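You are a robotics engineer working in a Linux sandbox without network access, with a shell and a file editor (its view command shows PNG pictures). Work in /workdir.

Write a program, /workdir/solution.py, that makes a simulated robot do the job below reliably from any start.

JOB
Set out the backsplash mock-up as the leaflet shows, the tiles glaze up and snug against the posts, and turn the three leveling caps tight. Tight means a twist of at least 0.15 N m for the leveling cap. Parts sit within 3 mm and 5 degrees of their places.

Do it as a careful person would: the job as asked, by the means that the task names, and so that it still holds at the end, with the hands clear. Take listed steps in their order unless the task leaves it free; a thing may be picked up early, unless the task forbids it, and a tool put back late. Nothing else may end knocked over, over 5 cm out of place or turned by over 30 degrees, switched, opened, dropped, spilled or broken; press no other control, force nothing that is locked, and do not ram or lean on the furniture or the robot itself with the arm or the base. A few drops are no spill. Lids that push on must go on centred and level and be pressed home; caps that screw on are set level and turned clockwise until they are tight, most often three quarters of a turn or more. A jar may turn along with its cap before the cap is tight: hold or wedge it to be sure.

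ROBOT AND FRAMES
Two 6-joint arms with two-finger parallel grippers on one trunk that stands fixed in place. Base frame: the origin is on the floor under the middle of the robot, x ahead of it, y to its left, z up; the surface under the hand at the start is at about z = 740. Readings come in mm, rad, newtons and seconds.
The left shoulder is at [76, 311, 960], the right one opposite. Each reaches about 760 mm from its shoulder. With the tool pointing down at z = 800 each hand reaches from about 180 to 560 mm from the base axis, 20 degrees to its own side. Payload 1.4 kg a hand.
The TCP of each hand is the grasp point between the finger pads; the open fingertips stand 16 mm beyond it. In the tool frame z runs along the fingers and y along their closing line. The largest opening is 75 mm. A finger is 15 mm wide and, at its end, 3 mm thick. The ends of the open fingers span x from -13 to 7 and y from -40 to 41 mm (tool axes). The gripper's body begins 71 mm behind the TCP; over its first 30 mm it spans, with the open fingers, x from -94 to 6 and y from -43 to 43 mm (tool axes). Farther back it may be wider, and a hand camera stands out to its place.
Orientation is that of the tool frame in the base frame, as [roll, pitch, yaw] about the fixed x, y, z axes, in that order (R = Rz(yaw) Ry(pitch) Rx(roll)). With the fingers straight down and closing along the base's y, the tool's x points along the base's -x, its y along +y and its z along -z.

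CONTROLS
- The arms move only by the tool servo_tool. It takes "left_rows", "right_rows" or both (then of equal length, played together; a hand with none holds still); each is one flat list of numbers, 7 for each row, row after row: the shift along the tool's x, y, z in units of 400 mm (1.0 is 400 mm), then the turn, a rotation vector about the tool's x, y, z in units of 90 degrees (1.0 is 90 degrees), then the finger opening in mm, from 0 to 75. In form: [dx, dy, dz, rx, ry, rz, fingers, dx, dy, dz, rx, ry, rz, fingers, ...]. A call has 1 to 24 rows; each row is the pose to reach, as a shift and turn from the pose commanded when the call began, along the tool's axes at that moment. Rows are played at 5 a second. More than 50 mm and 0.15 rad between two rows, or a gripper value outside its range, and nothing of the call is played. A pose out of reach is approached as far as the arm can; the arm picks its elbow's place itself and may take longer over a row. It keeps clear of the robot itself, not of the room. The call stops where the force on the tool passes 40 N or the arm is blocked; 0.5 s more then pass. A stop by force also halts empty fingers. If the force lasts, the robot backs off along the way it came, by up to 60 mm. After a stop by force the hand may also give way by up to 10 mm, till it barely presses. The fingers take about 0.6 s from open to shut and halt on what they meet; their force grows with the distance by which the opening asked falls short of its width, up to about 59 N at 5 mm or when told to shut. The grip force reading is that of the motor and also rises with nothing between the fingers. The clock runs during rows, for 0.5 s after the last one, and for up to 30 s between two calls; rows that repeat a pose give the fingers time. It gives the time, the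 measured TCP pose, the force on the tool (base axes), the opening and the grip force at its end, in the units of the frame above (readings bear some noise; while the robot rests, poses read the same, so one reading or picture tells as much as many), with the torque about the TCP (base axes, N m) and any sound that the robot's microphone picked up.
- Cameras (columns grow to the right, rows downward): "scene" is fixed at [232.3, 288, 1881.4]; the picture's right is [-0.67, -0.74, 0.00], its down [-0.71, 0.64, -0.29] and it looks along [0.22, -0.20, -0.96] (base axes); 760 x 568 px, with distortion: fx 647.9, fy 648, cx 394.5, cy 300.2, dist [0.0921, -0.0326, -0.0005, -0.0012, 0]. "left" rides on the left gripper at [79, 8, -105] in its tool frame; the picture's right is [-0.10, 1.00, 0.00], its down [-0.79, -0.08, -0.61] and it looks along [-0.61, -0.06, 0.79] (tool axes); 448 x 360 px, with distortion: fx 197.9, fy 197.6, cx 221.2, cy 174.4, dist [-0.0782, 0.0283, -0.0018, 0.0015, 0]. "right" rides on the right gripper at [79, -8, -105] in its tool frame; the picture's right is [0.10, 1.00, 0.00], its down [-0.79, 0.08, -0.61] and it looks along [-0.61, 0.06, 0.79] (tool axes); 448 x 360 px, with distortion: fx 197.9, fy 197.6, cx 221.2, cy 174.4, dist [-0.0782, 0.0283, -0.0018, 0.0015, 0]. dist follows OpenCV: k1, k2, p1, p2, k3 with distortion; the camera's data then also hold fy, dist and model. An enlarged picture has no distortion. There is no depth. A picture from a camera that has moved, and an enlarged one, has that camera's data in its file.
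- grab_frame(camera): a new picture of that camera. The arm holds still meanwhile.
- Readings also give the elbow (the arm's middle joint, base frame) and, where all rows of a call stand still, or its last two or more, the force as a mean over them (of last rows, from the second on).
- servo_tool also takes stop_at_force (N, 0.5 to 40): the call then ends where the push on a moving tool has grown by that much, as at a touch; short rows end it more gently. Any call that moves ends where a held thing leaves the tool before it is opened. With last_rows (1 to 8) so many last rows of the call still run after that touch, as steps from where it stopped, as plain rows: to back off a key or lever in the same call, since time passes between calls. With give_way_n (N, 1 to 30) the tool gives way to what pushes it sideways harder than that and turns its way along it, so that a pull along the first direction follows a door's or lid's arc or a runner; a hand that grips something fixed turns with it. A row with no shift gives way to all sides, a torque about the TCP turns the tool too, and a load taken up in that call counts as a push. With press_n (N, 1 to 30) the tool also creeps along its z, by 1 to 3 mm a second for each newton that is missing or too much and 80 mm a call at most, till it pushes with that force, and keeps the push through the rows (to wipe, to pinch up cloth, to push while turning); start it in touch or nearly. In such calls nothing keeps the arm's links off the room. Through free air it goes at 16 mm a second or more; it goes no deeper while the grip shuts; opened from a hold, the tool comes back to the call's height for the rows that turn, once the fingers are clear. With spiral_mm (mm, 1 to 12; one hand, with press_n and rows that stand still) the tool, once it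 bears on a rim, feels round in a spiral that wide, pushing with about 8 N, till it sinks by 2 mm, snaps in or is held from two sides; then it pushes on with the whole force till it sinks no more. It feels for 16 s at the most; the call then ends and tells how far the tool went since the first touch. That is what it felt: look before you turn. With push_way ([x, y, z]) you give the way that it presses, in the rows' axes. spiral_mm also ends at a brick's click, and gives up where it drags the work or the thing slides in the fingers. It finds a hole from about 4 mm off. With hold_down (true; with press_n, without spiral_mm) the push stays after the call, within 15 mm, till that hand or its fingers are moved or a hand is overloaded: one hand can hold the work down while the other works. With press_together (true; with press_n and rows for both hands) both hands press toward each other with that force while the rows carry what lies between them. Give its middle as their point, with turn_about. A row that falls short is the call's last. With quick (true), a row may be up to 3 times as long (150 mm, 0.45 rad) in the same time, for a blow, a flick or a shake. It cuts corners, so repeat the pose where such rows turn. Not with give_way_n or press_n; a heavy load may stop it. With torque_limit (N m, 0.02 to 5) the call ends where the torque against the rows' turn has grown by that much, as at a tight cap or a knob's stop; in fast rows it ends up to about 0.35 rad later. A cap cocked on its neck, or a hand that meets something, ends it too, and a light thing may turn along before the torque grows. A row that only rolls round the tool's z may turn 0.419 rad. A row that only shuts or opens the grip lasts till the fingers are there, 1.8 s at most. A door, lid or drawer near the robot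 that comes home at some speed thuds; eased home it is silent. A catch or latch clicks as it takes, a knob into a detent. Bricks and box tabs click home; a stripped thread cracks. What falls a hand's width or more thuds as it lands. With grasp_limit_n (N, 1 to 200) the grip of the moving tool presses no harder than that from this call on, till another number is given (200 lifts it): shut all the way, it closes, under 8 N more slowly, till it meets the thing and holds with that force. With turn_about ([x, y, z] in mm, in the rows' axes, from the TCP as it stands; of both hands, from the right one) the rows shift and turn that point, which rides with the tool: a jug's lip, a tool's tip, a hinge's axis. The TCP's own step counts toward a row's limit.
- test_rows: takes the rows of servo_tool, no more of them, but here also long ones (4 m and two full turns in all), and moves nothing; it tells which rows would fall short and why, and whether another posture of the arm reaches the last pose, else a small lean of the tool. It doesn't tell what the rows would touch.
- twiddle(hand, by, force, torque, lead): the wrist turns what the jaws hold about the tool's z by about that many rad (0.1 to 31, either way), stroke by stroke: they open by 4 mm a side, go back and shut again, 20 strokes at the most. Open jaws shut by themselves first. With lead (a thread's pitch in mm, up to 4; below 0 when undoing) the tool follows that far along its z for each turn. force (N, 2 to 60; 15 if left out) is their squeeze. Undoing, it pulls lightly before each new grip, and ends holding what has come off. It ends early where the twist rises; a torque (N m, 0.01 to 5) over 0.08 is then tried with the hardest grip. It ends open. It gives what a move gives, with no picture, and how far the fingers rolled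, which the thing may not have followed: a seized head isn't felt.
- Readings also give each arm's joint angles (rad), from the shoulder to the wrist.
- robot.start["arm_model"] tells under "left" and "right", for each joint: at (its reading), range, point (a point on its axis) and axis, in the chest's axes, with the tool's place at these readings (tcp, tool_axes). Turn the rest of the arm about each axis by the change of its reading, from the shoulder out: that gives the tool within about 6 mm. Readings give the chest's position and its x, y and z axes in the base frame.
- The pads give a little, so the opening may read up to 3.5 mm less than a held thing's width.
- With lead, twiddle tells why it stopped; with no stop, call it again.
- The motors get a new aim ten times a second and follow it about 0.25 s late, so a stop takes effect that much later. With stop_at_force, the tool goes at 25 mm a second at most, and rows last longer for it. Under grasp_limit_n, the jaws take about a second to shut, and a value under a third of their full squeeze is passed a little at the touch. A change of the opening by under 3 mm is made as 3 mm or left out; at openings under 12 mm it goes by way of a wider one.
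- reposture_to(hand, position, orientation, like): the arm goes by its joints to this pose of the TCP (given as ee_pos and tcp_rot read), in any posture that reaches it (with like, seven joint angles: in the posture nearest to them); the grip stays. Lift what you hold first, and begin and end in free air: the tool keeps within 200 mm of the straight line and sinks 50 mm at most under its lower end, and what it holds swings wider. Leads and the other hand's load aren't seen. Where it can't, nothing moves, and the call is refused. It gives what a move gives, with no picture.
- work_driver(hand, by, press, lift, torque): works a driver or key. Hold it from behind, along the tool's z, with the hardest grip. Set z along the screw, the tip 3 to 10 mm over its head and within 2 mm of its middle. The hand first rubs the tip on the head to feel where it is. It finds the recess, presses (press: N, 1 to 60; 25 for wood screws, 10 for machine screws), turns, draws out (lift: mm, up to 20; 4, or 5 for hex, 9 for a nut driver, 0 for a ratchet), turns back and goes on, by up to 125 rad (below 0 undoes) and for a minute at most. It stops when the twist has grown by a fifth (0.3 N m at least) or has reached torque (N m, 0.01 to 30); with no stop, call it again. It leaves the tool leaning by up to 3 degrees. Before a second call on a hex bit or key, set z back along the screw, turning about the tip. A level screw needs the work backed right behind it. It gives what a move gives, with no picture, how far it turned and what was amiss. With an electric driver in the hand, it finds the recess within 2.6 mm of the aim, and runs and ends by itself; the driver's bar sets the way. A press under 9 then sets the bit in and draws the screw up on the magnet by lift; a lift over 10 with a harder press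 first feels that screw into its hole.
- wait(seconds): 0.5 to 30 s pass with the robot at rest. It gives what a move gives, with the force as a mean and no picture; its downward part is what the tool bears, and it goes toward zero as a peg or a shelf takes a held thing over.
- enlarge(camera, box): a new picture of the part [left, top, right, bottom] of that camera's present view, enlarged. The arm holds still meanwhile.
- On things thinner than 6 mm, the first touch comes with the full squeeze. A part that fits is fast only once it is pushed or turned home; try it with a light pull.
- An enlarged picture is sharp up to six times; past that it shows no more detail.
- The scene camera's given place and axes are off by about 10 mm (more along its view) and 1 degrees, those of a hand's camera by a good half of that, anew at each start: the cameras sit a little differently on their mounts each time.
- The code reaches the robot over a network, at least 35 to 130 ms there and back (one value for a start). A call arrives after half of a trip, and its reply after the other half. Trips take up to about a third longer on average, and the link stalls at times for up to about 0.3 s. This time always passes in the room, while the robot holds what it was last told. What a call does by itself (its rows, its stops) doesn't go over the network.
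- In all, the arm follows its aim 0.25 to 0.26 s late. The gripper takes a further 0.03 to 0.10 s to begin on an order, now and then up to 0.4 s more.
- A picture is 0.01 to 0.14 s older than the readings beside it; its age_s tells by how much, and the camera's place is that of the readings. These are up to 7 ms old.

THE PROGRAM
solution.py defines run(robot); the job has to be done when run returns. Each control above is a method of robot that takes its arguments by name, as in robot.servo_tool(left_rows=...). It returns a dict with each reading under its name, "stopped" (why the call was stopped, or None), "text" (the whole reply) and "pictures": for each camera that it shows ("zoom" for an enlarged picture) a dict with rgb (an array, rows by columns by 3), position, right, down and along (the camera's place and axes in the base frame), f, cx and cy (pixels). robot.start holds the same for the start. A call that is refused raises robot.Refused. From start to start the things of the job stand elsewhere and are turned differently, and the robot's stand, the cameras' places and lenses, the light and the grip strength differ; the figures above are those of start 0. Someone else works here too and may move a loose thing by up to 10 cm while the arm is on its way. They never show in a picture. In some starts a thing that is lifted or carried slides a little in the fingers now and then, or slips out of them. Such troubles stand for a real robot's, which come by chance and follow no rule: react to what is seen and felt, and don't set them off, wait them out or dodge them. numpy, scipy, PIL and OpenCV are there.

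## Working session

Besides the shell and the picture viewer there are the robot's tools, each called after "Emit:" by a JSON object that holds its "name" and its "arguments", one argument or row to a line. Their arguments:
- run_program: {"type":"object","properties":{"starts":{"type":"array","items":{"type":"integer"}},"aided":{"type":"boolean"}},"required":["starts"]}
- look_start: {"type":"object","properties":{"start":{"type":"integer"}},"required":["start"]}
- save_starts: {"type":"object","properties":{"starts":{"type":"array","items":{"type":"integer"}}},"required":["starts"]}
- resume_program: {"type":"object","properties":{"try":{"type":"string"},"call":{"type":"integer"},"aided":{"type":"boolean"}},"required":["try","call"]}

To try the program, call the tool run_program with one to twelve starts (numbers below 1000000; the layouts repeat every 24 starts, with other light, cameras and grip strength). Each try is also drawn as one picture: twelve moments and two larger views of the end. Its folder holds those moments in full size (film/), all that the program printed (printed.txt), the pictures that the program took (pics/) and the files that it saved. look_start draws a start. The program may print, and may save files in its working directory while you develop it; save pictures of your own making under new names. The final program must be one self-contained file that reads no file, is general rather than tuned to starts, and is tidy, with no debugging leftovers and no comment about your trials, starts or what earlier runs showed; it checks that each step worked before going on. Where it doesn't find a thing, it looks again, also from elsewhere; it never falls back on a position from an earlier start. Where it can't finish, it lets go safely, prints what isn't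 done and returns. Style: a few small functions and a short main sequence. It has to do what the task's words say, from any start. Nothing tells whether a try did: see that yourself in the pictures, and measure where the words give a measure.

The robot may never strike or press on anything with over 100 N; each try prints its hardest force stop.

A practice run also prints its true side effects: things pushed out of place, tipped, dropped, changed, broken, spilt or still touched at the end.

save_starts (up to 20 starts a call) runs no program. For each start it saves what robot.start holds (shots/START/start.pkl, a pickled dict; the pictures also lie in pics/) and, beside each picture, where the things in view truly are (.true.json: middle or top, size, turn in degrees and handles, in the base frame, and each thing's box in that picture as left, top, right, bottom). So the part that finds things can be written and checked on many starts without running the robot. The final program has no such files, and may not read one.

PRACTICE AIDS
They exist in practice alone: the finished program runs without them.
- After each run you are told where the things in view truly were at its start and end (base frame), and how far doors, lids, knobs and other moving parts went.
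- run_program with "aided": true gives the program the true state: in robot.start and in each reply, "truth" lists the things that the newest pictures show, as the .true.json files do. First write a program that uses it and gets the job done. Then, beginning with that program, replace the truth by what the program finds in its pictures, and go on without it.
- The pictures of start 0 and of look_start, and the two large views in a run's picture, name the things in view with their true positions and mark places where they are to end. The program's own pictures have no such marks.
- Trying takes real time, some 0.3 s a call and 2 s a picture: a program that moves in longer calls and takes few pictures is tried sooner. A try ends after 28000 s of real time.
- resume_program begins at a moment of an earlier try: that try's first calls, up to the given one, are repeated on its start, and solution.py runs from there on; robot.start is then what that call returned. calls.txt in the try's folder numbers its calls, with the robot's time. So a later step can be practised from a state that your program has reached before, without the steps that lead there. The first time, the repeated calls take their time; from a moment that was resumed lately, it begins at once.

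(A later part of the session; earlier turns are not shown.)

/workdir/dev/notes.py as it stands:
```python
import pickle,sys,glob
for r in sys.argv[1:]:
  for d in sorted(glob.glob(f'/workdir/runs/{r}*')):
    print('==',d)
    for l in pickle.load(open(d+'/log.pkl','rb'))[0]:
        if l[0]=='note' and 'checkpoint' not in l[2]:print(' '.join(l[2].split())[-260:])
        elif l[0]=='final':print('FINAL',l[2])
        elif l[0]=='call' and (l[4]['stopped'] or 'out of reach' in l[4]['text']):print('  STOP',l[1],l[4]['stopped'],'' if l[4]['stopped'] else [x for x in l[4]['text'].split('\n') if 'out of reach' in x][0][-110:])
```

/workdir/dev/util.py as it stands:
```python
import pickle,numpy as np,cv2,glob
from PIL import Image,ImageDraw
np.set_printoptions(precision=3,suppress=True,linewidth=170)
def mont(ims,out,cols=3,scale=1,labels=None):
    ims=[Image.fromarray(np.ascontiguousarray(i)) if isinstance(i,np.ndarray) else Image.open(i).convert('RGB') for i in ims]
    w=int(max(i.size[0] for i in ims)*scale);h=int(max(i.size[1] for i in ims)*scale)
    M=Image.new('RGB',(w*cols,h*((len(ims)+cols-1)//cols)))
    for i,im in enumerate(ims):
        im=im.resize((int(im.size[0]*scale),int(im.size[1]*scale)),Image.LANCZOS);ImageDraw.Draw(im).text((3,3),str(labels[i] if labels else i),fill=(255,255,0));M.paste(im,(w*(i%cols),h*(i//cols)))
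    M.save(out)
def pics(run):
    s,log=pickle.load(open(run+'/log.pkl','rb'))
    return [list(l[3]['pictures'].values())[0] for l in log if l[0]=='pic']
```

```bash
cd /workdir/dev; cat src/30_arm* src/20_shapes*
```

```text
# ---------------------------------------------------------------- the arms

LINKS = [shift(), shift(x=20), shift(z=264), shift(245, 0, 60), shift(x=74), shift()]
AXES = (Z, Y, Y, Y, Z, X)
FLANGE = shift(166.2, 0, -44) @ turn(Y, 90 * DEG)
LOWEST = np.array([-2.4, -0.5, -1.15, -1.49, -1.49, -2.01])
HIGHEST = np.array([2.4, 1.9, 1.35, 1.49, 1.49, 2.01])
STIFF_ELBOW, TAUT_ELBOW = -0.7, -0.9
DRAW_IN = np.array([0, -0.49, 1, -0.51, 0, 0])
FRICTION = np.array([0.27, 0.47, 0.58, 0.47, 0.48, 0.48]) * DEG
FRICTION_PER_LOAD = np.array([0, 0.052, 0, 0, 0, 0]) * DEG
PAYLOAD_SHARE = np.array([0, 0.2, 0.2, 1, 1, 1])
NIMBLENESS = np.array([0, 0, 0, 0.6, 2, 2]) * DEG
PLAY = 0.125 * DEG
STIFFNESS = np.array([80, 80, 80, 10, 10, 10])
MASSES = [(1, 1.0, (0, 0, 132)), (2, 1.0, (122, 0, 30)), (3, 0.5, (74, 0, 0)), (5, 1.0, (56, 0, -4))]

# An arm's errors: joint offsets, sag per N m, backlash, the stand's pose and the camera's mount.
OFFSET, SAG, BACKLASH, STAND, MOUNT = (slice(i, i + 6) for i in range(0, 30, 6))
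USUAL_ERRORS = np.concatenate([np.zeros(6), np.array([0, 0.05, 0.1, 0.5, 0.5, 0.3]) * DEG,
                               np.array([0.15, 0.03, 0, 0, 0.1, 0.055]) * DEG, np.zeros(12)])
ERROR_SPREAD = np.concatenate([np.array([2, 1, 1, 3, 2, 3]) * DEG, np.array([1e-3, 0.1, 0.15, 0.4, 0.4, 0.3]) * DEG,
                               np.array([0.06, 0.03, 0.03, 0.04, 0.06, 0.05]) * DEG,
                               [3, 3, 3, DEG, DEG, 0.01 * DEG], [7, 7, 7, 0.7 * DEG, 0.7 * DEG, 0.7 * DEG]])


def link_poses(q):
    poses = [np.eye(4)]
    for i, (link, axis) in enumerate(zip(LINKS, AXES)):
        poses.append(poses[-1] @ link @ turn(axis, q[..., i]))
    return poses[1:]


def gravity_torques(q):
    links = link_poses(q)
    torques = np.zeros(q.shape)
    for link, mass, centre in MASSES:
        for i in range(link + 1):
            lever = carry(links[link], [centre])[..., 0, :] - links[i][..., :3, 3]
            torques[..., i] += (np.cross(lever, (0, 0, -9.81e-3 * mass)) * links[i][..., :3, AXES[i]]).sum(-1)
    return torques


def jacobian(q, point=(0, 0, 12)):
    """For each joint, how fast a point of the tool frame shifts and the tool turns."""
    links = np.array(link_poses(q))
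    axes = links[range(6), :3, AXES]
    return np.hstack([np.cross(axes, carry(links[-1] @ FLANGE, [point]) - links[:, :3, 3]), axes])


def count_rows(path):
    """How many rows the steps between joint positions take at full pace."""
    poses = link_poses(path)[-1] @ FLANGE
    steps = to_step(inv(poses[:-1]) @ poses[1:])
    return np.maximum(norm(steps[:, :3], axis=1) / 30, norm(steps[:, 3:], axis=1) / 0.095)


def senses(sense, path):
    """Where each joint stands within its backlash, from -1 to 1, after each step of a path."""
    found = []
    for step in np.diff(path, axis=0):
        sense = np.clip(sense + step / PLAY, -1, 1)
        found.append(sense)
    return np.array(found)


def joints_for(pose):
    """Inverse kinematics in the arm's own frame; a pose out of reach gives a straight elbow."""
    wrist = pose @ inv(FLANGE)
    swing = np.arctan2(wrist[..., 1, 3], wrist[..., 0, 3])
    wrist = turn(Z, -swing) @ wrist
    pitch = np.arctan2(-wrist[..., 2, 0], wrist[..., 0, 0])
    out, up = wrist[..., 0, 3] - 20 - 74 * np.cos(pitch), wrist[..., 2, 3] + 74 * np.sin(pitch)
    upper, fore = 264, np.hypot(245, 60)
    bend = np.arccos(np.clip((out ** 2 + up ** 2 - upper ** 2 - fore ** 2) / (2 * upper * fore), -1, 1))
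    shoulder = np.arctan2(out, up) - np.arctan2(fore * np.sin(bend), upper + fore * np.cos(bend))
    elbow = bend - np.arctan2(245, 60)
    return np.stack([swing, shoulder, elbow, pitch - shoulder - elbow, np.arcsin(wrist[..., 1, 0].clip(-1, 1)),
                     np.arctan2(-wrist[..., 1, 2], wrist[..., 1, 1])], -1)


def slack(q):
    """How far the joints are from their limits."""
    return np.minimum(q - LOWEST, HIGHEST - q).min(-1)


def body_gap(tools):
    """How far the hand stays from the robot's own stand."""
    points = carry(tools, HAND_CORNERS)
    return np.max([points[..., 0] - 175, np.abs(points[..., 1]) - 540, points[..., 2] - 1020], 0).min(-1)


class Arm:
    """One arm: its readings, the model of its errors, and its moves."""

    def __init__(self, robot, side):
        self.robot, self.side = robot, side
        self.outward = 1 if side == 'left' else -1
        self.base = shift(60, 300 * self.outward, 960)
        self.lens = turn(Z, 5.6 * DEG * self.outward) @ shift(79.6, 0, -105) @ turn(Z, 90 * DEG) @ turn(X, -37.75 * DEG)
        self.parked = np.array([0.9 * self.outward, -0.2, 0.23, 1.3, 0, 0])
        self.errors = USUAL_ERRORS.copy()
        self.sense = np.zeros(6)
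        self.opening, self.adrift, self.shunned = 75.0, True, []
        self.held = self.grasp = self.q = None
        self.read(robot.start)
        self.aim = self.q

    def read(self, reply):
        pose = shift(*reply[self.side + '_ee_pos'])
        pose[:3, :3] = Rotation.from_euler('xyz', reply[self.side + '_tcp_rot']).as_matrix()
        q = joints_for(inv(self.base) @ pose)
        self.q, self.sense = q, senses(self.sense, [q if self.q is None else self.q, q])[0]
        self.width = reply[self.side + '_width']
        self.reply = reply

    def true_pose(self, q, sense=0.0, errors=None):
        """Where the tool really is when the joints read q and last moved in the given sense."""
        errors = self.errors if errors is None else errors
        bent = q + errors[..., OFFSET] + errors[..., SAG] * gravity_torques(q) - errors[..., BACKLASH] * sense
        return self.base @ to_pose(errors[..., STAND]) @ link_poses(bent)[-1] @ FLANGE

    @property
    def pose(self):
        return self.true_pose(self.q, self.sense)

    @property
    def is_parked(self):
        return np.abs(self.q - self.parked).max() < 0.1

    @property
    def camera(self):
        """The camera's true pose in the tool frame."""
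        return self.lens @ to_pose(self.errors[MOUNT])

    def joints(self, pose):
        """The readings, backlash aside, at which the tool is truly at `pose`."""
        bent = joints_for(inv(self.base @ to_pose(self.errors[STAND])) @ pose)
        return bent - self.errors[OFFSET] - self.errors[SAG] * gravity_torques(bent)

    def play(self, aims, opening=None, **options):
        """Sends joint aims as rows; tells whether they were played to the end."""
        self.opening = self.opening if opening is None else opening
        aims = np.vstack([self.aim, np.clip(aims, LOWEST - 0.03, HIGHEST + 0.03)])
        aims = np.vstack([np.linspace(start, end, int(rows / 1.5) + 2)[1:] for start, end, rows in zip(aims, aims[1:], count_rows(aims))])
        for first in range(0, len(aims), 24):
            poses = link_poses(np.vstack([self.aim, aims[first:first + 24]]))[-1] @ FLANGE
            steps = to_step(inv(poses[0]) @ poses[1:]) / np.repeat([400, np.pi / 2], 3)
            rows = np.column_stack([steps, np.full(len(steps), self.opening)])
            self.read(self.robot.servo_tool(**{self.side + '_rows': rows.ravel().tolist()}, **options))
            done = not self.reply['stopped'] and 'out of reach' not in self.reply['text']
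            self.aim, self.adrift = (aims[first:first + 24][-1], self.adrift) if done else (self.q, True)
            self.check_hold()
            if not done:
                return False
        return True

    def anchor(self):
        """Sets the robot's aim anew to where the arm rests.  Rows count from it, and a stop leaves it only roughly known."""
        if self.adrift:
            self.read(self.robot.wait(seconds=1))
            aim = self.q + self.lead(self.q)
            pose = self.base @ link_poses(aim)[-1] @ FLANGE
            with suppress(self.robot.Refused):
                self.read(self.robot.reposture_to(hand=self.side, position=pose[:3, 3].tolist(),
                                                  orientation=Rotation.from_matrix(pose[:3, :3]).as_euler('xyz').tolist(),
                                                  like=list(self.reply[self.side + '_joint angles'])))
                self.aim, self.adrift = aim, bool(self.reply['stopped'])

    def check_hold(self):
        thing = self.held
        if thing and (self.width < NARROWEST[thing.kind] or 'left the tool' in str(self.reply['stopped'])):
            thing.pose, thing.slot, thing.measured, self.held = flat(self.pose @ self.grasp, TABLE), None, False, None
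            self.shunned.append(self.q)
            raise Dropped('the %s is not in the fingers' % thing.kind)

    def lead(self, q, heading=0, force=(0, 0, 0)):
        """How far the aims must be ahead of the joints to move them, bear the load and exert a force."""
        torques = jacobian(q)[:, :len(force)] @ force
        if self.held:
            torques += PAYLOAD_SHARE * jacobian(q, self.grasp[:3, 3])[:, Z] * WEIGHTS[self.held.kind]
        return heading * (FRICTION + FRICTION_PER_LOAD * np.abs(gravity_torques(q))) + torques / 1000 / STIFFNESS

    def follow(self, path, opening=None, pace=1.0, force=(0, 0, 0), relax=True, **options):
        """Moves through joint positions; tells whether nothing stopped it."""
        sense, backlash = self.sense, self.errors[BACKLASH]
        path = np.vstack([self.q - backlash * sense, path])
        rows = count_rows(path) / pace * (1 + 8 * np.maximum(STIFF_ELBOW - path[1:, 2], 0) * min(pace, 1))
        time = np.append(0, np.cumsum(rows + 1e-9))
        ticks = np.linspace(0, time[-1], int(time[-1]) + 2)
        path = np.column_stack([np.interp(ticks, time, joint) for joint in path.T])
        headings = senses(0, 1.5 * path)
        path += backlash * np.vstack([sense, senses(sense, 2 * path)])
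        aims = [q + self.lead(q, heading, force) for q, heading in zip(path[1:], headings)]
        run_up = np.linspace(self.aim, aims[0], int(count_rows(np.array([self.aim, aims[0]]))[0] / max(pace * 1.3, 0.45)) + 2)
        aims = [*run_up[1:-1], *aims, aims[-1], aims[-1]] + [path[-1] + self.lead(path[-1], 0, force)] * relax
        done = self.play(np.array(aims), opening, **options)
        if path[:, 2].min() < STIFF_ELBOW - 0.15:
            self.read(self.robot.wait(seconds=1.2))
        if done:
            self.sense = senses(sense, path + np.linspace(0, self.q - path[-1], len(path)))[-1]
        return done

    def glide(self, *poses, pace=0.3, **options):
        """Moves the tool along straight lines through the poses."""
        starts = (self.pose,) + poses
        return self.follow(np.vstack([self.joints(straight(*ends)) for ends in zip(starts, poses)]), pace=pace, **options)

    def settle_at(self, pose):
        """Glides down to a pose in free air; if it comes to rest too far off, it rises and allows for that."""
        aim = pose
        for leeway in (1, 1.3, 1.6, 2):
            if not self.glide(aim):
                break
            miss = (self.pose - pose)[:3, 3]
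            if np.all(np.abs(miss) < leeway * np.array([3.5, 3.5, 1.8])):
                return
            aim = shift(*-0.7 * miss.clip(-6, (6, 6, 3))) @ aim
            self.glide(shift(z=16) @ aim)
        self.shunned, self.adrift = self.shunned + [self.q], True
        raise Trouble('the %s hand does not come to rest where it should' % self.side)

    def steer(self, pose, within, frame=np.eye(4)):
        """Aims a dip at a pose, within x, y and degrees in a level frame, by short pushes of the wrist joints."""
        extra = np.zeros((2, 6))
        rest = np.clip(self.aim, *(self.q + self.lead(self.q, side) for side in (-0.5, 0.5)))
        for _ in range(10):
            rates = jacobian(self.q, (0, 0, 0))
            weights = np.zeros((3, 6))
            weights[:2, :3] = frame[:3, :2].T @ (np.eye(3) - np.outer(rates[1, :3] / rates[1, Z], UP))
            weights[2, 5] = 1 / DEG
            weights /= np.array(within)[:, None]
            miss = weights @ np.append((pose - self.pose)[:3, 3], to_step(pose @ inv(self.pose))[3:])
            if np.abs(miss).max() < 1:
                return
            rates = weights @ rates.T * NIMBLENESS
            need = NIMBLENESS * np.linalg.solve(rates.T @ rates + np.eye(6), rates.T @ miss)
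            need /= max(1, np.abs(need).max() / (2.5 * DEG))
            need[np.abs(need) < min(0.08 * DEG, 0.5 * np.abs(need).max())] = 0
            heading, goal = np.sign(need), self.q + need
            side = (np.int32(heading > 0), range(6))
            rest = np.where(heading, goal + self.lead(goal), rest)
            push = rest + self.lead(goal, heading) - self.lead(goal) + heading * extra[side]
            self.play(np.array([push, push, rest]))
            extra[side] += np.clip(0.8 * heading * (goal - self.q), -0.2 * DEG, 0.25 * DEG)

    def dip(self, height):
        """Lowers the tool to a height, or till it bears on something, by the shoulder alone, which keeps it best on its course."""
        shoulder = np.eye(6)[1]
        start = self.aim + shoulder * (self.q + self.lead(self.q, 1) - self.aim)
        for share in (0.6, 1, 1.4):
            depth = share * (self.pose[Z, 3] - height)
            if depth > 0.7 * share:
                end = start + shoulder * depth / -jacobian(self.q)[1, Z]
                self.play(np.vstack([np.linspace(start, end, int(depth / 2) + 2), end]))
                start = self.aim
        self.play(np.array([self.aim + shoulder * (self.q + self.lead(self.q) - self.aim)]))

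    def grip(self, opening, **options):
        self.play(self.aim[None], opening, **options)


# ---------------------------------------------------------------- shapes

class Solid:
    """A convex body with its faces and edges."""

    def __init__(self, corners):
        self.corners = np.array(corners, float)
        hull = ConvexHull(self.corners)
        self.faces = np.unique(hull.equations.round(6), axis=0)
        edges = []
        for i, (triangle, neighbours) in enumerate(zip(hull.simplices, hull.neighbors)):
            for k, j in enumerate(neighbours):
                normals = hull.equations[[i, j], :3]
                if i < j and normals[0] @ normals[1] < 0.9999:
                    edges.append(np.vstack([self.corners[np.delete(triangle, k)], normals]))
        self.edges = np.array(edges)

    def depth(self, points):
        """How far inside the points lie; negative outside."""
        return -(points @ self.faces[:, :3].T + self.faces[:, 3]).max(-1)

    def hides(self, points, eye, margin):
        """Whether the solid, grown by the margin, is in the way from each point to the eye."""
        start = points @ self.faces[:, :3].T + self.faces[:, 3] - margin
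        rate = (eye - points) @ self.faces[:, :3].T + 1e-9
        cross = -start / rate
        return np.where(rate < 0, cross, 0).max(1).clip(0) < np.where(rate > 0, cross, 1).min(1)


def box(x, y, z):
    return Solid(np.transpose(grid(x, y, z)))


def bevelled(x, y, bottom, top, bevel):
    """An upright box, given by half its length and width, with bevelled edges."""
    cores = [(x, y - bevel, top - bevel), (x - bevel, y, top - bevel), (x - bevel, y - bevel, top)]
    return Solid(np.vstack([box((-a, a), (-b, b), (bottom, c)).corners for a, b, c in cores]))


def lathe(rings, x=0.0, y=0.0, sides=16):
    """A round body from (radius, height) pairs."""
    angles = np.arange(sides) * 2 * np.pi / sides
    return Solid([(x + r * np.cos(a), y + r * np.sin(a), z) for r, z in rings for a in angles])


TABLE, BOARD_TOP, TILE_THICK = 740.0, 764.0, 10.0
POSTS, PINS, PIN_Y = (-104.0, 0.0, 104.0), (-165.0, 165.0), -60.0
POST_HEIGHT, PIN_HEIGHT, BLADE = 34.0, 10.0, 8.3

# The board's origin is the middle of its top; that of a part is the middle of its underside.
SHAPES = {
    'board': [box((-185, 185), (-80, 80), (-24, 0))]
    + [box((x - 11, x + 11), (-1.8, 1.8), (0, 9)) for x in POSTS]
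    + [box((x - 1.8, x + 1.8), (1.8, 12), (0, 9)) for x in POSTS]
    + [lathe([(3.8, 12), (3.8, 32), (2.5, POST_HEIGHT)], x, sides=12) for x in POSTS]
    + [lathe([(3, 0), (3, 8.5), (1.8, PIN_HEIGHT)], x, PIN_Y, sides=12) for x in PINS],
    'teal tile': [box((-50, 50), (-25, 25), (0, TILE_THICK))],
    'cream tile': [box((-50, 50), (-25, 25), (0, TILE_THICK))],
    'half tile': [box((-24, 24), (-25, 25), (0, TILE_THICK))],
    'trim': [box((-174, 174), (-7, 7), (0, 11))],
    'spacer': [box((-8.7, 8.7), (-1.3, 1.3), (0, BLADE)), box((-9.8, 9.8), (-9.8, 9.8), (BLADE, 10.5)),
               bevelled(8.5, 5.8, 10.5, 24.6, 1.4)],
    'cap': [lathe([(18.2, 0), (18.2, 2.8), (13.5, 11)], sides=24),
            lathe([(14.2, 11), (13.8, 24), (12.9, 32.5), (11.7, 35)], sides=24)],
    'block': [box((-50, 50), (-23, 23), (0, 20)), box((-12, 12), (-45, 45), (0, 7))],
}
NARROWEST = {'teal tile': 40, 'cream tile': 40, 'half tile': 38, 'trim': 7, 'spacer': 6, 'cap': 16}
WEIGHTS = {'teal tile': 1.1, 'cream tile': 1.1, 'half tile': 0.53, 'trim': 0.6, 'spacer': 0.0, 'cap': 0.1}
PRINTED_LINES = np.array([[(-172, 0, 0), (172, 0, 0)], [(-172, 52, 0), (172, 52, 0)],
                          [(-154, -46, 0), (-154, 66, 0)], [(154, -46, 0), (154, 66, 0)]], float)

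# A finger's cross-sections: tool z, tool x of the back edge, thickness.  Its front edge is at x = 7.
FINGER = np.array([(16, -5, 2.5), (-11, -33, 7.0), (-40, -64, 16.0), (-58, -105, 23.0), (-70, -105, 23.0)])
FRONT, TIP, TAPER = 7.0, 16.0, 1 / 6
FINGER_EDGES = np.array([(x, y, z) for z, back, thick in np.linspace(FINGER[0], FINGER[1], 28)
                         for x in (back, FRONT) for y in (-thick, thick)])
HAND_BODY = [box((-96, 7), (-48, 48), (-92, -66)), box((-95, -15), (-30, 30), (-150, -92))]
CAMERA_BODY = box((70, 103), (-22, 22), (-138, -105))
HAND_CORNERS = np.vstack([solid.corners for solid in HAND_BODY + [CAMERA_BODY]])


def finger_solids(opening):
    return [Solid([(x, side * (opening / 2 + y), z) for z, back, thick in FINGER[i:i + 2]
                   for x in (back, FRONT) for y in (0, thick)])
            for side in (-1, 1) for i in range(len(FINGER) - 1)]


def hand_points(opening):
    """Points on the outside of the hand, in the tool frame."""
    points = [solid.corners + 4 * np.sign(solid.corners - solid.corners.mean(0)) for solid in HAND_BODY + [CAMERA_BODY]]
    points += [(corners[:, None] + corners[None]).reshape(-1, 3) / 2 for corners in points]
    for z in (16, 12, 7, 1, -6, -14, -24, -34, -46, -58):
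        back, thick = (np.interp(-z, -FINGER[:, 0], column) for column in FINGER[:, 1:].T)
        across = np.linspace(back, FRONT, int((FRONT - back) / (6 if z > -20 else 14)) + 2)
        sides = np.outer((-1, 1), opening / 2 + np.array([0, thick])).ravel()
        points.append(np.transpose(grid(across, sides, [z])))
    return np.unique(np.vstack(points), axis=0)


class Thing:
    """A thing on the table, where it was last seen."""

    def __init__(self, kind, pose, solids=None):
        self.kind, self.pose, self.solids = kind, pose, solids or SHAPES[kind]
        self.corners = np.vstack([solid.corners for solid in self.solids])
        self.slot, self.measured = None, False

    @property
    def place(self):
        return self.pose[:3, 3]

    @property
    def points(self):
        """Its corners, and more points along its length."""
        shares = np.linspace(-1, 1, int(self.corners[:, 0].max() / 10) + 1)[1:-1]
        return np.vstack([self.corners] + [self.corners * (share, 1, 1) for share in shares])


class Relief:
    """The height of the table and of the things on it, millimetre by millimetre."""

    ORIGIN, SIZE = np.array([100, -800]), np.array([800, 1600])

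    def __init__(self, things):
        heights = np.full(self.SIZE[::-1], TABLE, np.float32)
        for corners in sorted((carry(thing.pose, solid.corners) for thing in things for solid in thing.solids),
                              key=lambda corners: corners[:, 2].max()):
            hull = cv2.convexHull(np.int32((corners[:, :2] - self.ORIGIN).round()))
            cv2.fillConvexPoly(heights, hull, float(corners[:, 2].max()))
        self.grown = {0: heights}

    def clearance(self, points, margin):
        """How far each set of points lies above all that is within the margin of it, sideways."""
        if margin not in self.grown:
            shape = cv2.MORPH_ELLIPSE if margin < 12 else cv2.MORPH_RECT
            self.grown[margin] = cv2.dilate(self.grown[0], cv2.getStructuringElement(shape, (2 * margin + 1,) * 2))
        cells = np.clip(points[..., :2] - self.ORIGIN + 0.5, 0, self.SIZE - 1).astype(int)
        return (points[..., 2] - self.grown[margin][cells[..., 1], cells[..., 0]]).min(-1)
```

```bash
cd /workdir/dev; cat nt.sh sm.sh; cat dbg.py; cat full.py; cat build.py; cat lib.py; ls ../runs | tail -15
```

```text
#!/bin/bash
# short notes: hides the routine lines
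python3 /workdir/dev/notes.py "$@" | grep -vE "pick (teal|cream|cap|trim|spacer).* c [01]\.[0-9]* lean [0-9]* w" | cut -c1-${W:-330}
#!/bin/bash
# summary: troubles, stops, final state
python3 /workdir/dev/notes.py "$@" | grep -E "==|TROUBLE|FINAL|look_again|Error|righting|examine .* False|STOP.*(force|block|left the)" | sed 's/; the commanded.*//' | awk '{k=$0; sub(/^\[[^]]*\]/,"",k)} k!=p{print} {p=k}' | cut -c1-${W:-270}
import pickle,copy,traceback,base64,zlib
np.set_printoptions(precision=1,suppress=True,linewidth=190)
LOG=[];CK={};LIMIT=[5500]
class Proxy:
    def __init__(s,r,n=0): s.r=r;s.start=dict(r.start,pictures={'left':dict(f=198,cx=222,cy=177),'right':dict(f=198,cx=222,cy=177),**r.start.get('pictures',{})});s.Refused=r.Refused;s.n=n;s.t=0;s.truth=r.start.get('truth')
    def __getattr__(s,k):
        def f(**a):
            if s.t>LIMIT[0]:raise SystemError('time limit')
            rep=getattr(s.r,k)(**a);s.n+=1;s.t=rep.get('time',s.t);s.truth=rep.get('truth',s.truth)
            if k!='enlarge':LOG.append(('call',s.n,k,{x:y for x,y in a.items() if 'rows' not in x},{x:y for x,y in rep.items() if x not in('pictures','truth')}))
            elif 'truth' in rep:LOG.append(('truth',s.n,rep['truth']))
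            return rep
        return f
P=[None]
_vi=View.__init__
def _view(s,arm,*a,**k):
    _vi(s,arm,*a,**k);s.n=P[0].n;LOG.append(('view',s.n,dict(side=arm.side,q=s.q,sense=s.sense,width=s.width,f=s.f,centre=s.centre,errors=arm.errors)))
View.__init__=_view
_fi=Fit.__init__
def _fit(s,view,kind,guess,*a,**k):
    _fi(s,view,kind,guess,*a,**k)
    if kind!='board' or s.score>.5:LOG.append(('fit',view.n,kind,s.score,s.seen,guess,s.pose,np.float32(view.pixels(carry(s.seen,s.points))) if s.score else None,getattr(s,'hits',None)))
Fit.__init__=_fit
_pl=Arm.play
def _play(s,aims,*a,**k):
    r=_pl(s,aims,*a,**k);LOG.append(('aim',P[0].n,s.side,s.aim,s.q,s.sense));return r
Arm.play=_play
def note(*a):
    t=' '.join(f'{x:.2f}' if isinstance(x,float) else str(x) for x in a);LOG.append(('note',P[0].n,f'[{P[0].n} t{P[0].t:.0f}] {t}'))
def st(p): return to_step(p)*[1,1,1,1/DEG,1/DEG,1/DEG]
def checkpoint(b,name):
    CK[name]=(P[0].n,dict(arms=[{k:(b.things.index(v) if k=='held' and v else v) for k,v in vars(a).items() if k not in('robot','reply')} for a in b.arms],top=b.top.corners,
      things=[(t.kind,t.pose,t.solids[0].corners if t.kind=='leaflet' else None,ALL.index(t.slot) if t.slot else None,t.measured) for t in b.things]));CK[name]=pickle.loads(pickle.dumps(CK[name]));note('checkpoint',name)
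ALL=FAR_ROW+NEAR_ROW+SPACERS+[TRIM]+CAPS
def restore(robot,ck):
    n,d=ck;P[0].n=n;b=Bench(robot);b.top=Solid(d['top'])
    for k,p,c,s,m in d['things']:
        t=Thing(k,p,None if c is None else [Solid(c)]);t.slot=None if s is None else ALL[s];t.measured=m;b.things.append(t)
    b.board=b.things[0];b.done=[t.slot for t in b.things if t.slot]
    for a,x in zip(b.arms,d['arms']):
        vars(a).update(x)
        if a.held is not None:a.held=b.things[a.held]
    return b
def harness(robot,f):
    P[0]=Proxy(robot)
    try: f(P[0])
    except Exception: note(traceback.format_exc());print(traceback.format_exc()[-120:])
    try: final(robot)
    except Exception: note(traceback.format_exc())
    pickle.dump((LOG,CK),open('log.pkl','wb'));print('calls',P[0].n,'t',P[0].t)
def resumed(robot):
    def d(ck): return sum(np.abs(Arm(robot,a['side']).q-a['q']).sum() for a in ck[1]['arms'])
    ck=min(CKS.values(),key=d);b=restore(robot,ck);note('resumed',d(ck));return b
def traced(name,show):
    f=globals()[name]
    def g(*a,**k):
        r=f(*a,**k);note(name,*show(r,*a));return r
    globals()[name]=g
def true_of(b,t):
    T=P[0].truth or [];N={'teal tile':'teal sub','cream tile':'cream sub','half tile':'half','spacer':'spacer','trim':'trim','cap':'cap'}[t.kind]
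    B=[x for x in T if 'board' in x['name']];C=[x for x in T if N in x['name']]
    if not B or not C:return None
    B=shift(*B[0]['centre'][:2],764)@turn(Z,B[0]['yaw']*DEG);me=inv(b.board.pose)@t.pose
    x=min(C,key=lambda x:norm((inv(B)@shift(*x['centre']))[:2,3]-me[:2,3]));p=inv(B)@shift(*x['centre'])@turn(Z,x['yaw']*DEG)
    return np.array([*(p-me)[:2,3],x['foot_top_z'][0]-764-me[2,3],((yaw_of(p)-yaw_of(me))/DEG+90*(t.kind=='spacer')+90)%180-90,x['tilt']])
traced('pick',lambda r,b,p:(p.thing.kind,p.arm.side[0],'c',float(p.cost),'lean',round(np.degrees(np.arccos(-p.grasp[2,2]))),'stage' if p.spot is not None else '','w',p.arm.width,('exp %d'%(48+2*(abs(p.grasp[1,1])>.7)) if p.thing.kind=='half tile' else ''),st(p.arm.grasp@squared(p.thing.kind,p.grasp))))
traced('drag',lambda r,b,p:(p.thing.kind,p.arm.side[0],'to',p.spot[:2,3],'got',p.thing.place[:2]))
traced('inspect',lambda r,b,t:(t.slot.kind,t.slot.seat[:2,3].round(),r,'true-me',true_of(b,t)))
_ex=Bench.examine
def _examine(b,t):
    was=t.pose;r=_ex(b,t);d=st(inv(was)@t.pose)
    if not r or norm(d[:2])>6 or (abs(d[5])>3 and 'tile' in t.kind and abs(abs(d[5])-90)>4):note('examine',t.kind,r,t.place[:2],'vs exp',d[[0,1,5]])
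    return r
Bench.examine=_examine
_la=Bench.look_again
def _look(b):
    n=len(b.things);_la(b);note('look_again',[(t.kind,t.place[:2].round()) for t in b.things[n:]])
Bench.look_again=_look

import builtins
def print(*a):
    if a and str(a[0]).startswith('Trying'):note('TROUBLE',*a[1:])
    else:builtins.print(*a)
traced('push',lambda r,b,t,w,a:(w[:2],[(x.side[0],round(x.opening+12)) for x in b.arms if not x.is_parked]))
traced('plan_righting',lambda r,b,t:(t.kind,float(r.cost),'tilt',round(np.degrees(np.arccos(t.pose[2,2]))),'to',None if r.spot is None else round(np.degrees(np.arccos(r.spot[2,2])))))
traced('find_joint',lambda r,*a:(r,))
traced('lower_into',lambda r,b,a,*k:(float(r),(inv(b.board.pose)@a.pose@a.grasp)[:3,3],st(inv(b.board.pose)@a.pose@a.grasp@inv(a.grasp)@inv(k[0]())@b.board.pose)[3:]))
_me=Bench.measure_end
def _ends(b,t,e=None):
    was=t.pose;r=_me(b,t,e)
    if not e:note('end',bool(r),st(inv(was)@t.pose),'true-me',true_of(b,t))
    return r
Bench.measure_end=_ends
traced('hole_miss',lambda r,b,t,p:(p,r,'tilt',(true_of(b,t) if P[0].truth else [None])[-1]))
_mh=Bench.measure_held
def _held(b,a):
    g=a.grasp;r=_mh(b,a);d=st(inv(g)@a.grasp)
    sc=[round(l[3],2) for l in LOG[-2:] if l[0]=='fit']
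    if a.grasp is g or abs(d).max()>1.5:note('held',sc,d)
Bench.measure_held=_held

def final(robot):
    T=robot.grab_frame(camera='scene').get('truth')
    if not T:return
    B=[x for x in T if 'board' in x['name']][0];B=shift(*B['centre'][:2],764)@turn(Z,B['yaw']*DEG);out=[]
    N={'teal tile':'teal sub','cream tile':'cream sub','half tile':'half','spacer':'spacer','trim':'trim','cap':'cap'}
    for s in SLOTS:
        C=[x for x in T if N[s.kind] in x['name']]
        if not C:out.append(s.kind[:2]+' ?');continue
        x=min(C,key=lambda x:norm((inv(B)@shift(*x['centre']))[:2,3]-s.seat[:2,3]));p=inv(B)@shift(*x['centre'])@turn(Z,x['yaw']*DEG)
        d=(p-s.seat)[:2,3]
        out.append(s.kind[:2]+(' --' if norm(d)>20 else ' %.1f,%.1f,z%d'%(*d,x['foot_top_z'][0]-764)+('' if s.kind=='cap' else ',%d'%round((yaw_of(p)/DEG+90)%180-90))+(' t%d'%x['tilt'] if x['tilt'] else '')))
    LOG.append(('final',P[0].n,' | '.join(out)))
_fill=fill
def fill(b,slot,*a):
    BB[0]=b
    if len(CK)==0:note(''.join(t.kind[:2] for t in b.things));checkpoint(b,'stock')
    r=_fill(b,slot,*a)
    if r:checkpoint(b,str(ALL.index(slot)))
    else:note('TROUBLE review')
    return r
BB=[None]
def tc(b,t):
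    C=min([x for x in P[0].truth or [] if 'cap' in x['name']],key=lambda x:norm(np.array(x['centre'][:2])-t.place[:2]),default=None)
    return () if not C else ('true',C['foot_top_z'][0]-774,C['yaw'],C['tilt'])
_hc=height_of_cap;HS=[]
def height_of_cap(b,a,c):
    h=_hc(b,a,c);HS.append('%.1f'%h+('/%d'%tc(b,c)[1] if tc(b,c) else ''));return h
_bt=bears_twist
def bears_twist(*a):
    r=_bt(*a);HS.append('T' if r else 'f');return r
_ti=tighten
def tighten(b,c):
    try:return _ti(b,c)
    finally:note('tighten',' '.join(HS),*tc(b,c));HS.clear()
STEPS[-1]=(CAPS,start_cap,tighten)
traced('plan_turning',lambda r,*a:(float(r.cost),r.arm.side,len(r.grasp),'lean',round(np.degrees(np.arccos(-r.grasp[0,2,2])))))
_run=run
def run(robot): harness(robot,_run)
import sys,glob,pickle,base64,zlib
src=''.join(open(f).read() for f in sorted(glob.glob('/workdir/dev/src/*.py')))
for f in sys.argv[1:]:
    if f.startswith('ck='):
        CKS={}
        for x in f[3:].split(','):
            r,n=x.split(':');ck=pickle.load(open(f'/workdir/runs/{r}/log.pkl','rb'))[1][n];print('resume',r,'at call',ck[0]);CKS[x]=ck
        src+='\n\nCKS=pickle.loads(zlib.decompress(base64.b64decode(%r)))\n'%base64.b64encode(zlib.compress(pickle.dumps(CKS)))
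    else: src+='\n\n'+open('/workdir/dev/'+f).read()
open('/workdir/solution.py','w').write(src.rstrip()+'\n')
import glob,pickle,json,sys
from util import mont
for _f in sorted(glob.glob('/workdir/dev/src/*.py')): exec(compile(open(_f).read(),_f,'exec'))
np.set_printoptions(precision=2,suppress=True,linewidth=190)
class Fake:
    def __init__(s,start): s.start=start
def mkview(d,arms):
    v=View.__new__(View);v.arm=arms[d['side']!='left'];v.q=d['q'];v.sense=d['sense'];v.width=d['width'];v.rgb=d['rgb'].astype(np.float32);v.f=d['f'];v.centre=d['centre'];v.tag=d['tag'];v.d=d;return v
def load(run):
    s,L=pickle.load(open(f'/workdir/runs/{run}/log.pkl','rb'));arms=[Arm(Fake(s),x) for x in('left','right')]
    return s,arms,[mkview(d,arms) for d in L if 'rgb' in d]
KIND={'tile mock-up board':'board','cream half tile':'half tile','teal subway tile':'teal tile','cream subway tile':'cream tile','joint spacer':'spacer','edge trim':'trim','leveling cap':'cap'}
def tpose(t): return shift(*t['centre'][:2],764 if 'board' in t['name'] else 740)@turn(Z,t['yaw']*DEG)
def truth(s): return [Thing(KIND[t['name']],tpose(t)) for t in {(t['name'],tuple(t['centre'])):t for t in s['truth']}.values()]
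def show(v,fits=(),k=2,gam=.8):
    im=cv2.resize(np.uint8(255*(v.rgb/255)**gam),None,fx=k,fy=k,interpolation=cv2.INTER_CUBIC)
    for f in fits:
        if not hasattr(f,'points'):continue
        for p,h in zip(v.pixels(carry(f.seen,f.points)),f.hits): cv2.circle(im,tuple(np.int32((p+.5)*k)),0 if k<2 else 1,(0,255,0) if h else (255,0,255),-1)
    return im
def replay(run):
    d=glob.glob(f'/workdir/runs/{run}')[0];L,CK=pickle.load(open(d+'/log.pkl','rb'));s=pickle.load(open('/workdir/shots/0/start.pkl','rb'))
    vs=[l for l in L if l[0]=='view'];files=sorted(glob.glob(d+'/pics/*_zoom.png'),key=lambda f:int(f.split('/')[-1].split('_')[0]))[-len(vs):]
    def get(n):
        i=[l[1] for l in vs].index(n);x=vs[i][2];a=Arm(Fake(s),x['side']);a.errors=x['errors'];a.q,a.sense,a.width=x['q'],x['sense'],x['width']
        v=mkview(dict(x,rgb=cv2.cvtColor(cv2.imread(files[i]),cv2.COLOR_BGR2RGB),tag=n),[a,a]);v.n=n;return v
    return L,CK,get
def st(p): return to_step(p)*[1,1,1,1/DEG,1/DEG,1/DEG]
def from_ck(run,name):
    ALL=FAR_ROW+NEAR_ROW+SPACERS+[TRIM]+CAPS
    n,d=pickle.load(open(f'/workdir/runs/{run}/log.pkl','rb'))[1][name];b=Bench(Fake(pickle.load(open('/workdir/shots/0/start.pkl','rb'))));b.top=Solid(d['top'])
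    for k,p,c,s,m in d['things']:
        t=Thing(k,p,None if c is None else [Solid(c)]);t.slot=None if s is None else ALL[s];t.measured=m;b.things.append(t)
    b.board=b.things[0];b.done=[t.slot for t in b.things if t.slot]
    for a,x in zip(b.arms,d['arms']):vars(a).update(x)
    return b
_fc=from_ck
def from_ck(run,name):
    b=_fc(run,name)
    for a in b.arms:a.straightest=getattr(a,'straightest',LOWEST[2])
    return b
051_start99
052_start85
053_start85
054_start100
054_start101
054_start102
054_start104
054_start105
054_start106
054_start109
054_start111
054_start95
054_start96
054_start97
054_start98
```

```bash
cd /workdir/dev; ./nt.sh 054_start109 | cut -c1-190 | head -220
```

```text
== /workdir/runs/054_start109
[72 t127] boletetetetecrhahatrspspcacacabl
[106 t194] inspect teal tile [-52. 27.] [-0.8 0.9 0.1 1.4] true-me None
[118 t217] drag teal tile l to [501.8 45.5] got [499.3 46.8]
[121 t222] inspect teal tile [-52. 27.] [-0.8 0.6 0.1 1.2] true-me None
[131 t244] held [0.85] [ 1.8 -0.5 0.7 -0.2 0.2 0.2]
[161 t304] inspect teal tile [52. 27.] [ 0.7 0.2 0.1 -0.8] true-me None
  STOP 171 stopped in row 6 (right hand): the held thing left the tool; the commanded pose is now the measured one 
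[171 t325] TROUBLE the half tile is not in the fingers
[175 t330] examine half tile True [ 436.8 -400.1] vs exp [0.4 0.3 3.6]
[182 t344] pick half tile r c 2.30 lean 5 stage w 49.20 exp 50 [-0.7 0. -0.8 0. -0.1 0. ]
[199 t381] pick half tile l c 0.30 lean 5 w 49.00 exp 50 [-0.7 0. -1.4 0. -0.1 0. ]
[217 t413] inspect half tile [-130. 27.] [-0.4 -0.3 0.3 0.1] true-me None
[225 t432] pick half tile r c 0.58 lean 40 w 49.00 exp 50 [-1.3 0. -0.7 0. -0.1 0. ]
[227 t436] held [0.68, 0.46] [ 0. 0. 0. 0. -0. 0.]
[240 t456] inspect half tile [130. 27.] [ 0.2 -0.5 0.1 -0.6] true-me None
[263 t503] inspect cream tile [ 0. -27.] [ 0.2 -21.2 -0.2 0.1] true-me None
[271 t514] push [0 1] [('l', 68)]
[274 t518] inspect cream tile [ 0. -27.] [-0.9 -0. -0.3 0.3] true-me None
[284 t542] held [0.76, 0.84] [ 1.3 0.4 -2.2 0.3 -6.4 0. ]
[304 t568] inspect teal tile [-104. -27.] [ -6.2 -22. -0.3 0.2] true-me None
[312 t581] push [0 1] [('l', 67)]
[315 t585] inspect teal tile [-104. -27.] [-6.9 -0.7 -0.1 0.7] true-me None
[324 t598] push [1. 0.] [('l', 27)]
[327 t601] inspect teal tile [-104. -27.] [-1.8 -1. -0.2 0.8] true-me None
[338 t615] push [1. 0.] [('l', 18)]
[341 t617] inspect teal tile [-104. -27.] [-1.2 -1. -0.1 0.8] true-me None
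[353 t643] held [0.95] [ 1.3 0.2 -3.2 -0.3 -4. 0.3]
[389 t720] TROUBLE the teal tile is not to be seen in its place
[404 t759] examine teal tile False [371.6 -87.1] vs exp [-14.1 -44.1 179.7]
[426 t800] look_again [('teal tile', array([367., -82.]))]
[441 t840] examine teal tile False [371.8 -65.6] vs exp [16.3 -2.6 -0.4]
[463 t878] look_again [('teal tile', array([370., -72.]))]
[478 t917] examine teal tile False [371.1 -87. ] vs exp [-14.3 -2.5 0.7]
[501 t960] look_again [('teal tile', array([368., -79.]))]
[516 t1003] examine teal tile False [371.7 -87. ] vs exp [-8. -5. -0.]
[538 t1044] look_again [('teal tile', array([368., -82.]))]
[553 t1084] examine teal tile False [371.6 -87.2] vs exp [-5.1 -4.7 0.3]
[553 t1084] TROUBLE a teal tile cannot be found
[575 t1120] look_again [('teal tile', array([371., -73.]))]
[590 t1157] examine teal tile False [371.8 -87.1] vs exp [-13.7 -2.4 -0.4]
[613 t1200] look_again [('teal tile', array([367., -80.]))]
[628 t1242] examine teal tile False [369.9 -86.5] vs exp [-5.8 -3.2 1. ]
[650 t1283] look_again [('teal tile', array([368., -81.]))]
[665 t1326] examine teal tile False [370.5 -87.1] vs exp [-5.7 -3. -0.5]
[687 t1363] look_again [('teal tile', array([371., -73.]))]
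[702 t1400] examine teal tile False [371.9 -87.1] vs exp [-13.9 -3. 0.4]
[702 t1400] TROUBLE a teal tile cannot be found
[725 t1444] look_again [('teal tile', array([368., -80.]))]
[740 t1484] examine teal tile False [371.5 -87.7] vs exp [-7.7 -4.5 -0. ]
[762 t1527] look_again [('teal tile', array([368., -81.]))]
[777 t1572] examine teal tile False [371.2 -87. ] vs exp [-5.6 -3.7 -1.1]
[799 t1610] look_again [('teal tile', array([371., -73.]))]
[814 t1646] examine teal tile False [371.5 -64.3] vs exp [ 8.8 0.5 -0. ]
[837 t1690] look_again [('teal tile', array([367., -80.]))]
[852 t1731] examine teal tile False [370. -86.1] vs exp [-5.8 -3.4 0.8]
[852 t1731] TROUBLE a teal tile cannot be found
[874 t1771] look_again [('teal tile', array([368., -81.]))]
[889 t1814] examine teal tile False [371.4 -87. ] vs exp [-5.2 -4.4 0.5]
[911 t1851] look_again [('teal tile', array([371., -74.]))]
[926 t1890] examine teal tile False [370.7 -87. ] vs exp [-13. -1.5 0.4]
[949 t1936] look_again [('teal tile', array([368., -79.]))]
[964 t1981] examine teal tile False [371.2 -87. ] vs exp [-7.1 -4.5 0.2]
[986 t2022] look_again [('teal tile', array([368., -82.]))]
[1001 t2066] examine teal tile False [371.2 -87.4] vs exp [-5. -4.3 0.4]
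[1001 t2066] TROUBLE a teal tile cannot be found
[1023 t2105] look_again [('teal tile', array([371., -73.]))]
[1038 t2146] examine teal tile False [371.6 -87.5] vs exp [-14.4 -2.3 -0.2]
[1061 t2191] look_again [('teal tile', array([367., -79.]))]
[1076 t2236] examine teal tile False [371.5 -87.2] vs exp [-7.4 -5.3 0.3]
[1098 t2279] look_again [('teal tile', array([368., -81.]))]
[1113 t2324] examine teal tile False [371.4 -86.9] vs exp [-5.1 -4.1 -0.4]
[1135 t2364] look_again [('teal tile', array([371., -73.]))]
[1150 t2406] examine teal tile False [370.9 -87.1] vs exp [-13.7 -1.5 -0.5]
[1150 t2406] TROUBLE a teal tile cannot be found
[1173 t2451] look_again [('teal tile', array([367., -80.]))]
[1188 t2493] examine teal tile False [371.4 -64.6] vs exp [15.9 -2.2 -0.2]
[1210 t2534] look_again [('teal tile', array([367., -82.]))]
[1225 t2578] examine teal tile False [371.5 -87.1] vs exp [-4.1 -4.7 0.4]
[1247 t2617] look_again [('teal tile', array([371., -74.]))]
[1262 t2657] examine teal tile False [371. -64.4] vs exp [9.5 1.4 0.5]
[1285 t2700] look_again [('teal tile', array([368., -79.]))]
[1300 t2741] examine teal tile False [371.8 -87. ] vs exp [-7.1 -4.7 -0. ]
[1300 t2741] TROUBLE a teal tile cannot be found
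[1322 t2782] look_again [('teal tile', array([368., -81.]))]
[1337 t2826] examine teal tile False [371.1 -88.4] vs exp [-6.6 -3.5 -1.4]
[1359 t2864] look_again [('teal tile', array([371., -73.]))]
[1374 t2902] examine teal tile False [370.8 -87.1] vs exp [-14.1 -1.7 0.9]
[1397 t2946] look_again [('teal tile', array([367., -79.]))]
[1412 t2989] examine teal tile False [371.7 -87. ] vs exp [-7.8 -5. -0.9]
[1434 t3030] look_again [('teal tile', array([368., -81.]))]
[1449 t3075] examine teal tile False [371.4 -87. ] vs exp [-5.7 -4.6 -0. ]
[1449 t3075] TROUBLE a teal tile cannot be found
[1471 t3114] look_again [('teal tile', array([371., -73.]))]
[1486 t3156] examine teal tile False [370.3 -88.4] vs exp [-15.5 -1.6 -0.2]
[1509 t3199] look_again [('teal tile', array([368., -81.]))]
[1524 t3246] examine teal tile False [371.1 -86.9] vs exp [-6. -3.9 -0.9]
[1546 t3288] look_again [('teal tile', array([368., -82.]))]
[1561 t3331] examine teal tile False [371.2 -87.2] vs exp [-5.1 -4.2 -0.2]
[1583 t3368] look_again [('teal tile', array([371., -73.]))]
[1598 t3410] examine teal tile False [371. -64.3] vs exp [8.6 1.1 0.4]
[1598 t3410] TROUBLE a teal tile cannot be found
[1621 t3455] look_again [('teal tile', array([367., -80.]))]
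[1636 t3501] examine teal tile False [371.9 -87.5] vs exp [-6.6 -5.9 0.4]
[1658 t3542] look_again [('teal tile', array([368., -81.]))]
[1673 t3585] examine teal tile False [370.8 -87.1] vs exp [-5.5 -3.5 -0.2]
[1695 t3624] look_again [('teal tile', array([371., -73.]))]
[1710 t3664] examine teal tile False [371.4 -87. ] vs exp [-13.8 -1.9 -0.1]
[1733 t3707] look_again [('teal tile', array([368., -80.]))]
[1748 t3749] examine teal tile False [370.5 -88.3] vs exp [-8.2 -3.4 -1.6]
[1748 t3749] TROUBLE a teal tile cannot be found
[1770 t3791] look_again [('teal tile', array([367., -81.]))]
[1785 t3832] examine teal tile False [371.8 -70.8] vs exp [10.7 -3.2 1.1]
[1807 t3872] look_again [('teal tile', array([371., -73.]))]
[1822 t3913] examine teal tile False [371.1 -86. ] vs exp [-13.1 -1.5 -1. ]
[1845 t3958] look_again [('teal tile', array([368., -79.]))]
[1860 t4001] examine teal tile False [371.7 -87.6] vs exp [-8.5 -5. 0.1]
[1882 t4043] look_again [('teal tile', array([367., -82.]))]
[1897 t4087] examine teal tile False [371.6 -87.2] vs exp [-5. -4.7 -0. ]
[1897 t4087] TROUBLE a teal tile cannot be found
[1919 t4125] look_again [('teal tile', array([371., -73.]))]
[1934 t4164] examine teal tile False [371.5 -87.1] vs exp [-13.9 -2.1 -0.1]
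[1957 t4209] look_again [('teal tile', array([367., -78.]))]
[1972 t4253] examine teal tile False [370.9 -86.1] vs exp [-7.2 -4.4 -0.5]
[1994 t4295] look_again [('teal tile', array([368., -81.]))]
[2009 t4336] examine teal tile False [371.6 -86.8] vs exp [-5.2 -4.6 0.4]
[2031 t4374] look_again [('teal tile', array([371., -73.]))]
[2046 t4416] examine teal tile False [372. -87.2] vs exp [-14.3 -2.4 -1.1]
[2046 t4416] TROUBLE a teal tile cannot be found
```

```bash
cd /workdir/dev; cat t61.py ov.py; ls ../runs/054_start109 ../runs/054_start109/film; python3 t61.py 054_start109 345 376 | cut -c1-200
```

```text
from lib import *
run,a,b=sys.argv[1],int(sys.argv[2]),int(sys.argv[3])
L,CK,get=replay(run)
vs=[l for l in L if l[0]=='view'];err={l[2]['side']:l[2]['errors'] for l in vs}
s=pickle.load(open('/workdir/shots/0/start.pkl','rb'));A={k:Arm(Fake(s),k) for k in err}
for k in A:A[k].errors=err[k]
B=None
for l in L:
    if l[0]=='fit' and l[2]=='board' and l[3]>.7 and l[1]<=b:B=l[6]
    if not a<=l[1]<=b:continue
    if l[0]=='view':print(l[1],'view',l[2]['side'],round(l[2]['f']))
    if l[0]=='fit':print(l[1],' fit',l[2],round(l[3],2),st(inv(B)@l[6]) if l[2]!='board' else st(l[6]))
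    if l[0]=='aim':print(l[1],' tcp',l[2][0],st(inv(B)@A[l[2]].true_pose(l[4],l[5]))[:3],'aim',st(inv(B)@A[l[2]].true_pose(l[3],l[5]))[:3])
    if l[0]=='note':print(l[2][:150])
    if l[0]=='truth':
        T=l[2];Bt=[x for x in T if 'board' in x['name']];C=[x for x in T if 'trim' in x['name']]
        if Bt and C:
            Bt=shift(*Bt[0]['centre'][:2],764)@turn(Z,Bt[0]['yaw']*DEG);x=C[0];print(l[1],'   TRUE',st(inv(Bt)@shift(*x['centre'])@turn(Z,x['yaw']*DEG))[[0,1,2,5]],x['tilt'],x['foot_top_z'])
import pickle,sys,glob,cv2,numpy as np
from util import mont
d=glob.glob(f'/workdir/runs/{sys.argv[1]}')[0];L=pickle.load(open(d+'/log.pkl','rb'))[0]
views=[l[1] for l in L if l[0]=='view'];first=views[0];files=sorted(glob.glob(d+'/pics/*_zoom.png'),key=lambda f:int(f.split('/')[-1].split('_')[0]))[-len(views):]
ims=[];lab=[];k=2;sc=.7
for a in sys.argv[2:]:
    if '.' in a: sc=float(a);continue
    n=min(views,key=lambda v:abs(v-int(a)));im=cv2.cvtColor(cv2.imread(files[views.index(n)]),cv2.COLOR_BGR2RGB);im=cv2.resize(im,None,fx=k,fy=k,interpolation=cv2.INTER_CUBIC);t=str(n)
    F=[l for l in L if l[0]=='fit' and l[1]==n and l[7] is not None]
    for kind in {l[2] for l in F}:
        G=[l for l in F if l[2]==kind]
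        for l in (G if len(G)<4 else [max(G,key=lambda l:l[3])]):
            t+=f' {kind} {l[3]:.2f}'
            for p,h in zip(l[7],l[8]):cv2.circle(im,tuple(np.int32((p+.5)*k)),1,(0,255,0) if h else (255,0,255),-1)
    ims.append(im);lab.append(t);print(t)
mont(ims,'/tmp/m.png',3 if len(ims)!=4 and sc<.75 else 2 if sc>.55 else 4,sc,lab)
../runs/054_start109:
calls.txt
film
film.png
log.pkl
pics
printed.txt
solution.py

../runs/054_start109/film:
00_0s.png
01_85s.png
02_199s.png
03_497s.png
04_854s.png
05_1172s.png
06_1608s.png
07_2198s.png
08_2854s.png
09_3511s.png
10_4101s.png
11_4429s.png
345  tcp l [-202.04 -195.64   -5.41] aim [-201.41 -191.75   -4.48]
346  tcp l [-200.66 -189.23   13.35] aim [-200.88 -189.19   12.12]
347  tcp l [-201.98 -192.83   -4.59] aim [-200.95 -189.11   -3.91]
348  tcp l [-202.07 -192.29   -4.6 ] aim [-200.51 -189.19   -3.89]
349  tcp l [-202.66 -194.4    20.95] aim [-202.1  -192.27   20.66]
[349 t633] pick teal tile l c 1.92 lean 25  w 49.20  [ 0.3  0.  -0.2  0.  -0.1  0. ]
351  tcp l [132.48 -46.27  42.19] aim [134.46 -46.35  45.09]
353 view left 214
353  fit teal tile 0.95 [108.05 -46.33  19.06  -0.57  -3.99   0.45]
[353 t643] held [0.95] [ 1.3  0.2 -3.2 -0.3 -4.   0.3]
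354 view left 187
354  fit board 0.95 [474.52  -5.97 763.37  -0.53   0.23 -96.87]
355  tcp l [126.   -54.99   7.26] aim [134.28 -47.01  24.86]
357  tcp l [129.97 -53.8   37.74] aim [132.31 -49.99  41.96]
359  tcp l [129.66 -53.91  21.88] aim [131.73 -49.58  25.64]
361  tcp l [114.64 -69.16   8.13] aim [113.09 -69.46   6.55]
363  tcp l [130.45 -52.35  22.73] aim [113.72 -68.01  -9.29]
365 view left 187
365  fit board 0.92 [475.07  -5.94 766.83  -0.26   0.05 -96.66]
366  tcp l [130.44 -53.39  17.37] aim [130.64 -53.09  13.32]
367  tcp l [132.8  -51.66  18.52] aim [127.26 -55.41  12.79]
368  tcp l [134.94 -49.    23.51] aim [132.13 -49.88  13.39]
369  tcp l [135.94 -47.56  17.33] aim [133.62 -47.75  13.91]
370  tcp l [131.29 -50.06  19.84] aim [126.2  -54.33  12.62]
371  tcp l [134.44 -46.28  24.61] aim [126.98 -55.88  12.67]
372  tcp l [128.17 -53.55  19.59] aim [126.47 -55.55  12.67]
373  tcp l [110.4  -71.71  18.98] aim [106.88 -76.9   14.36]
```

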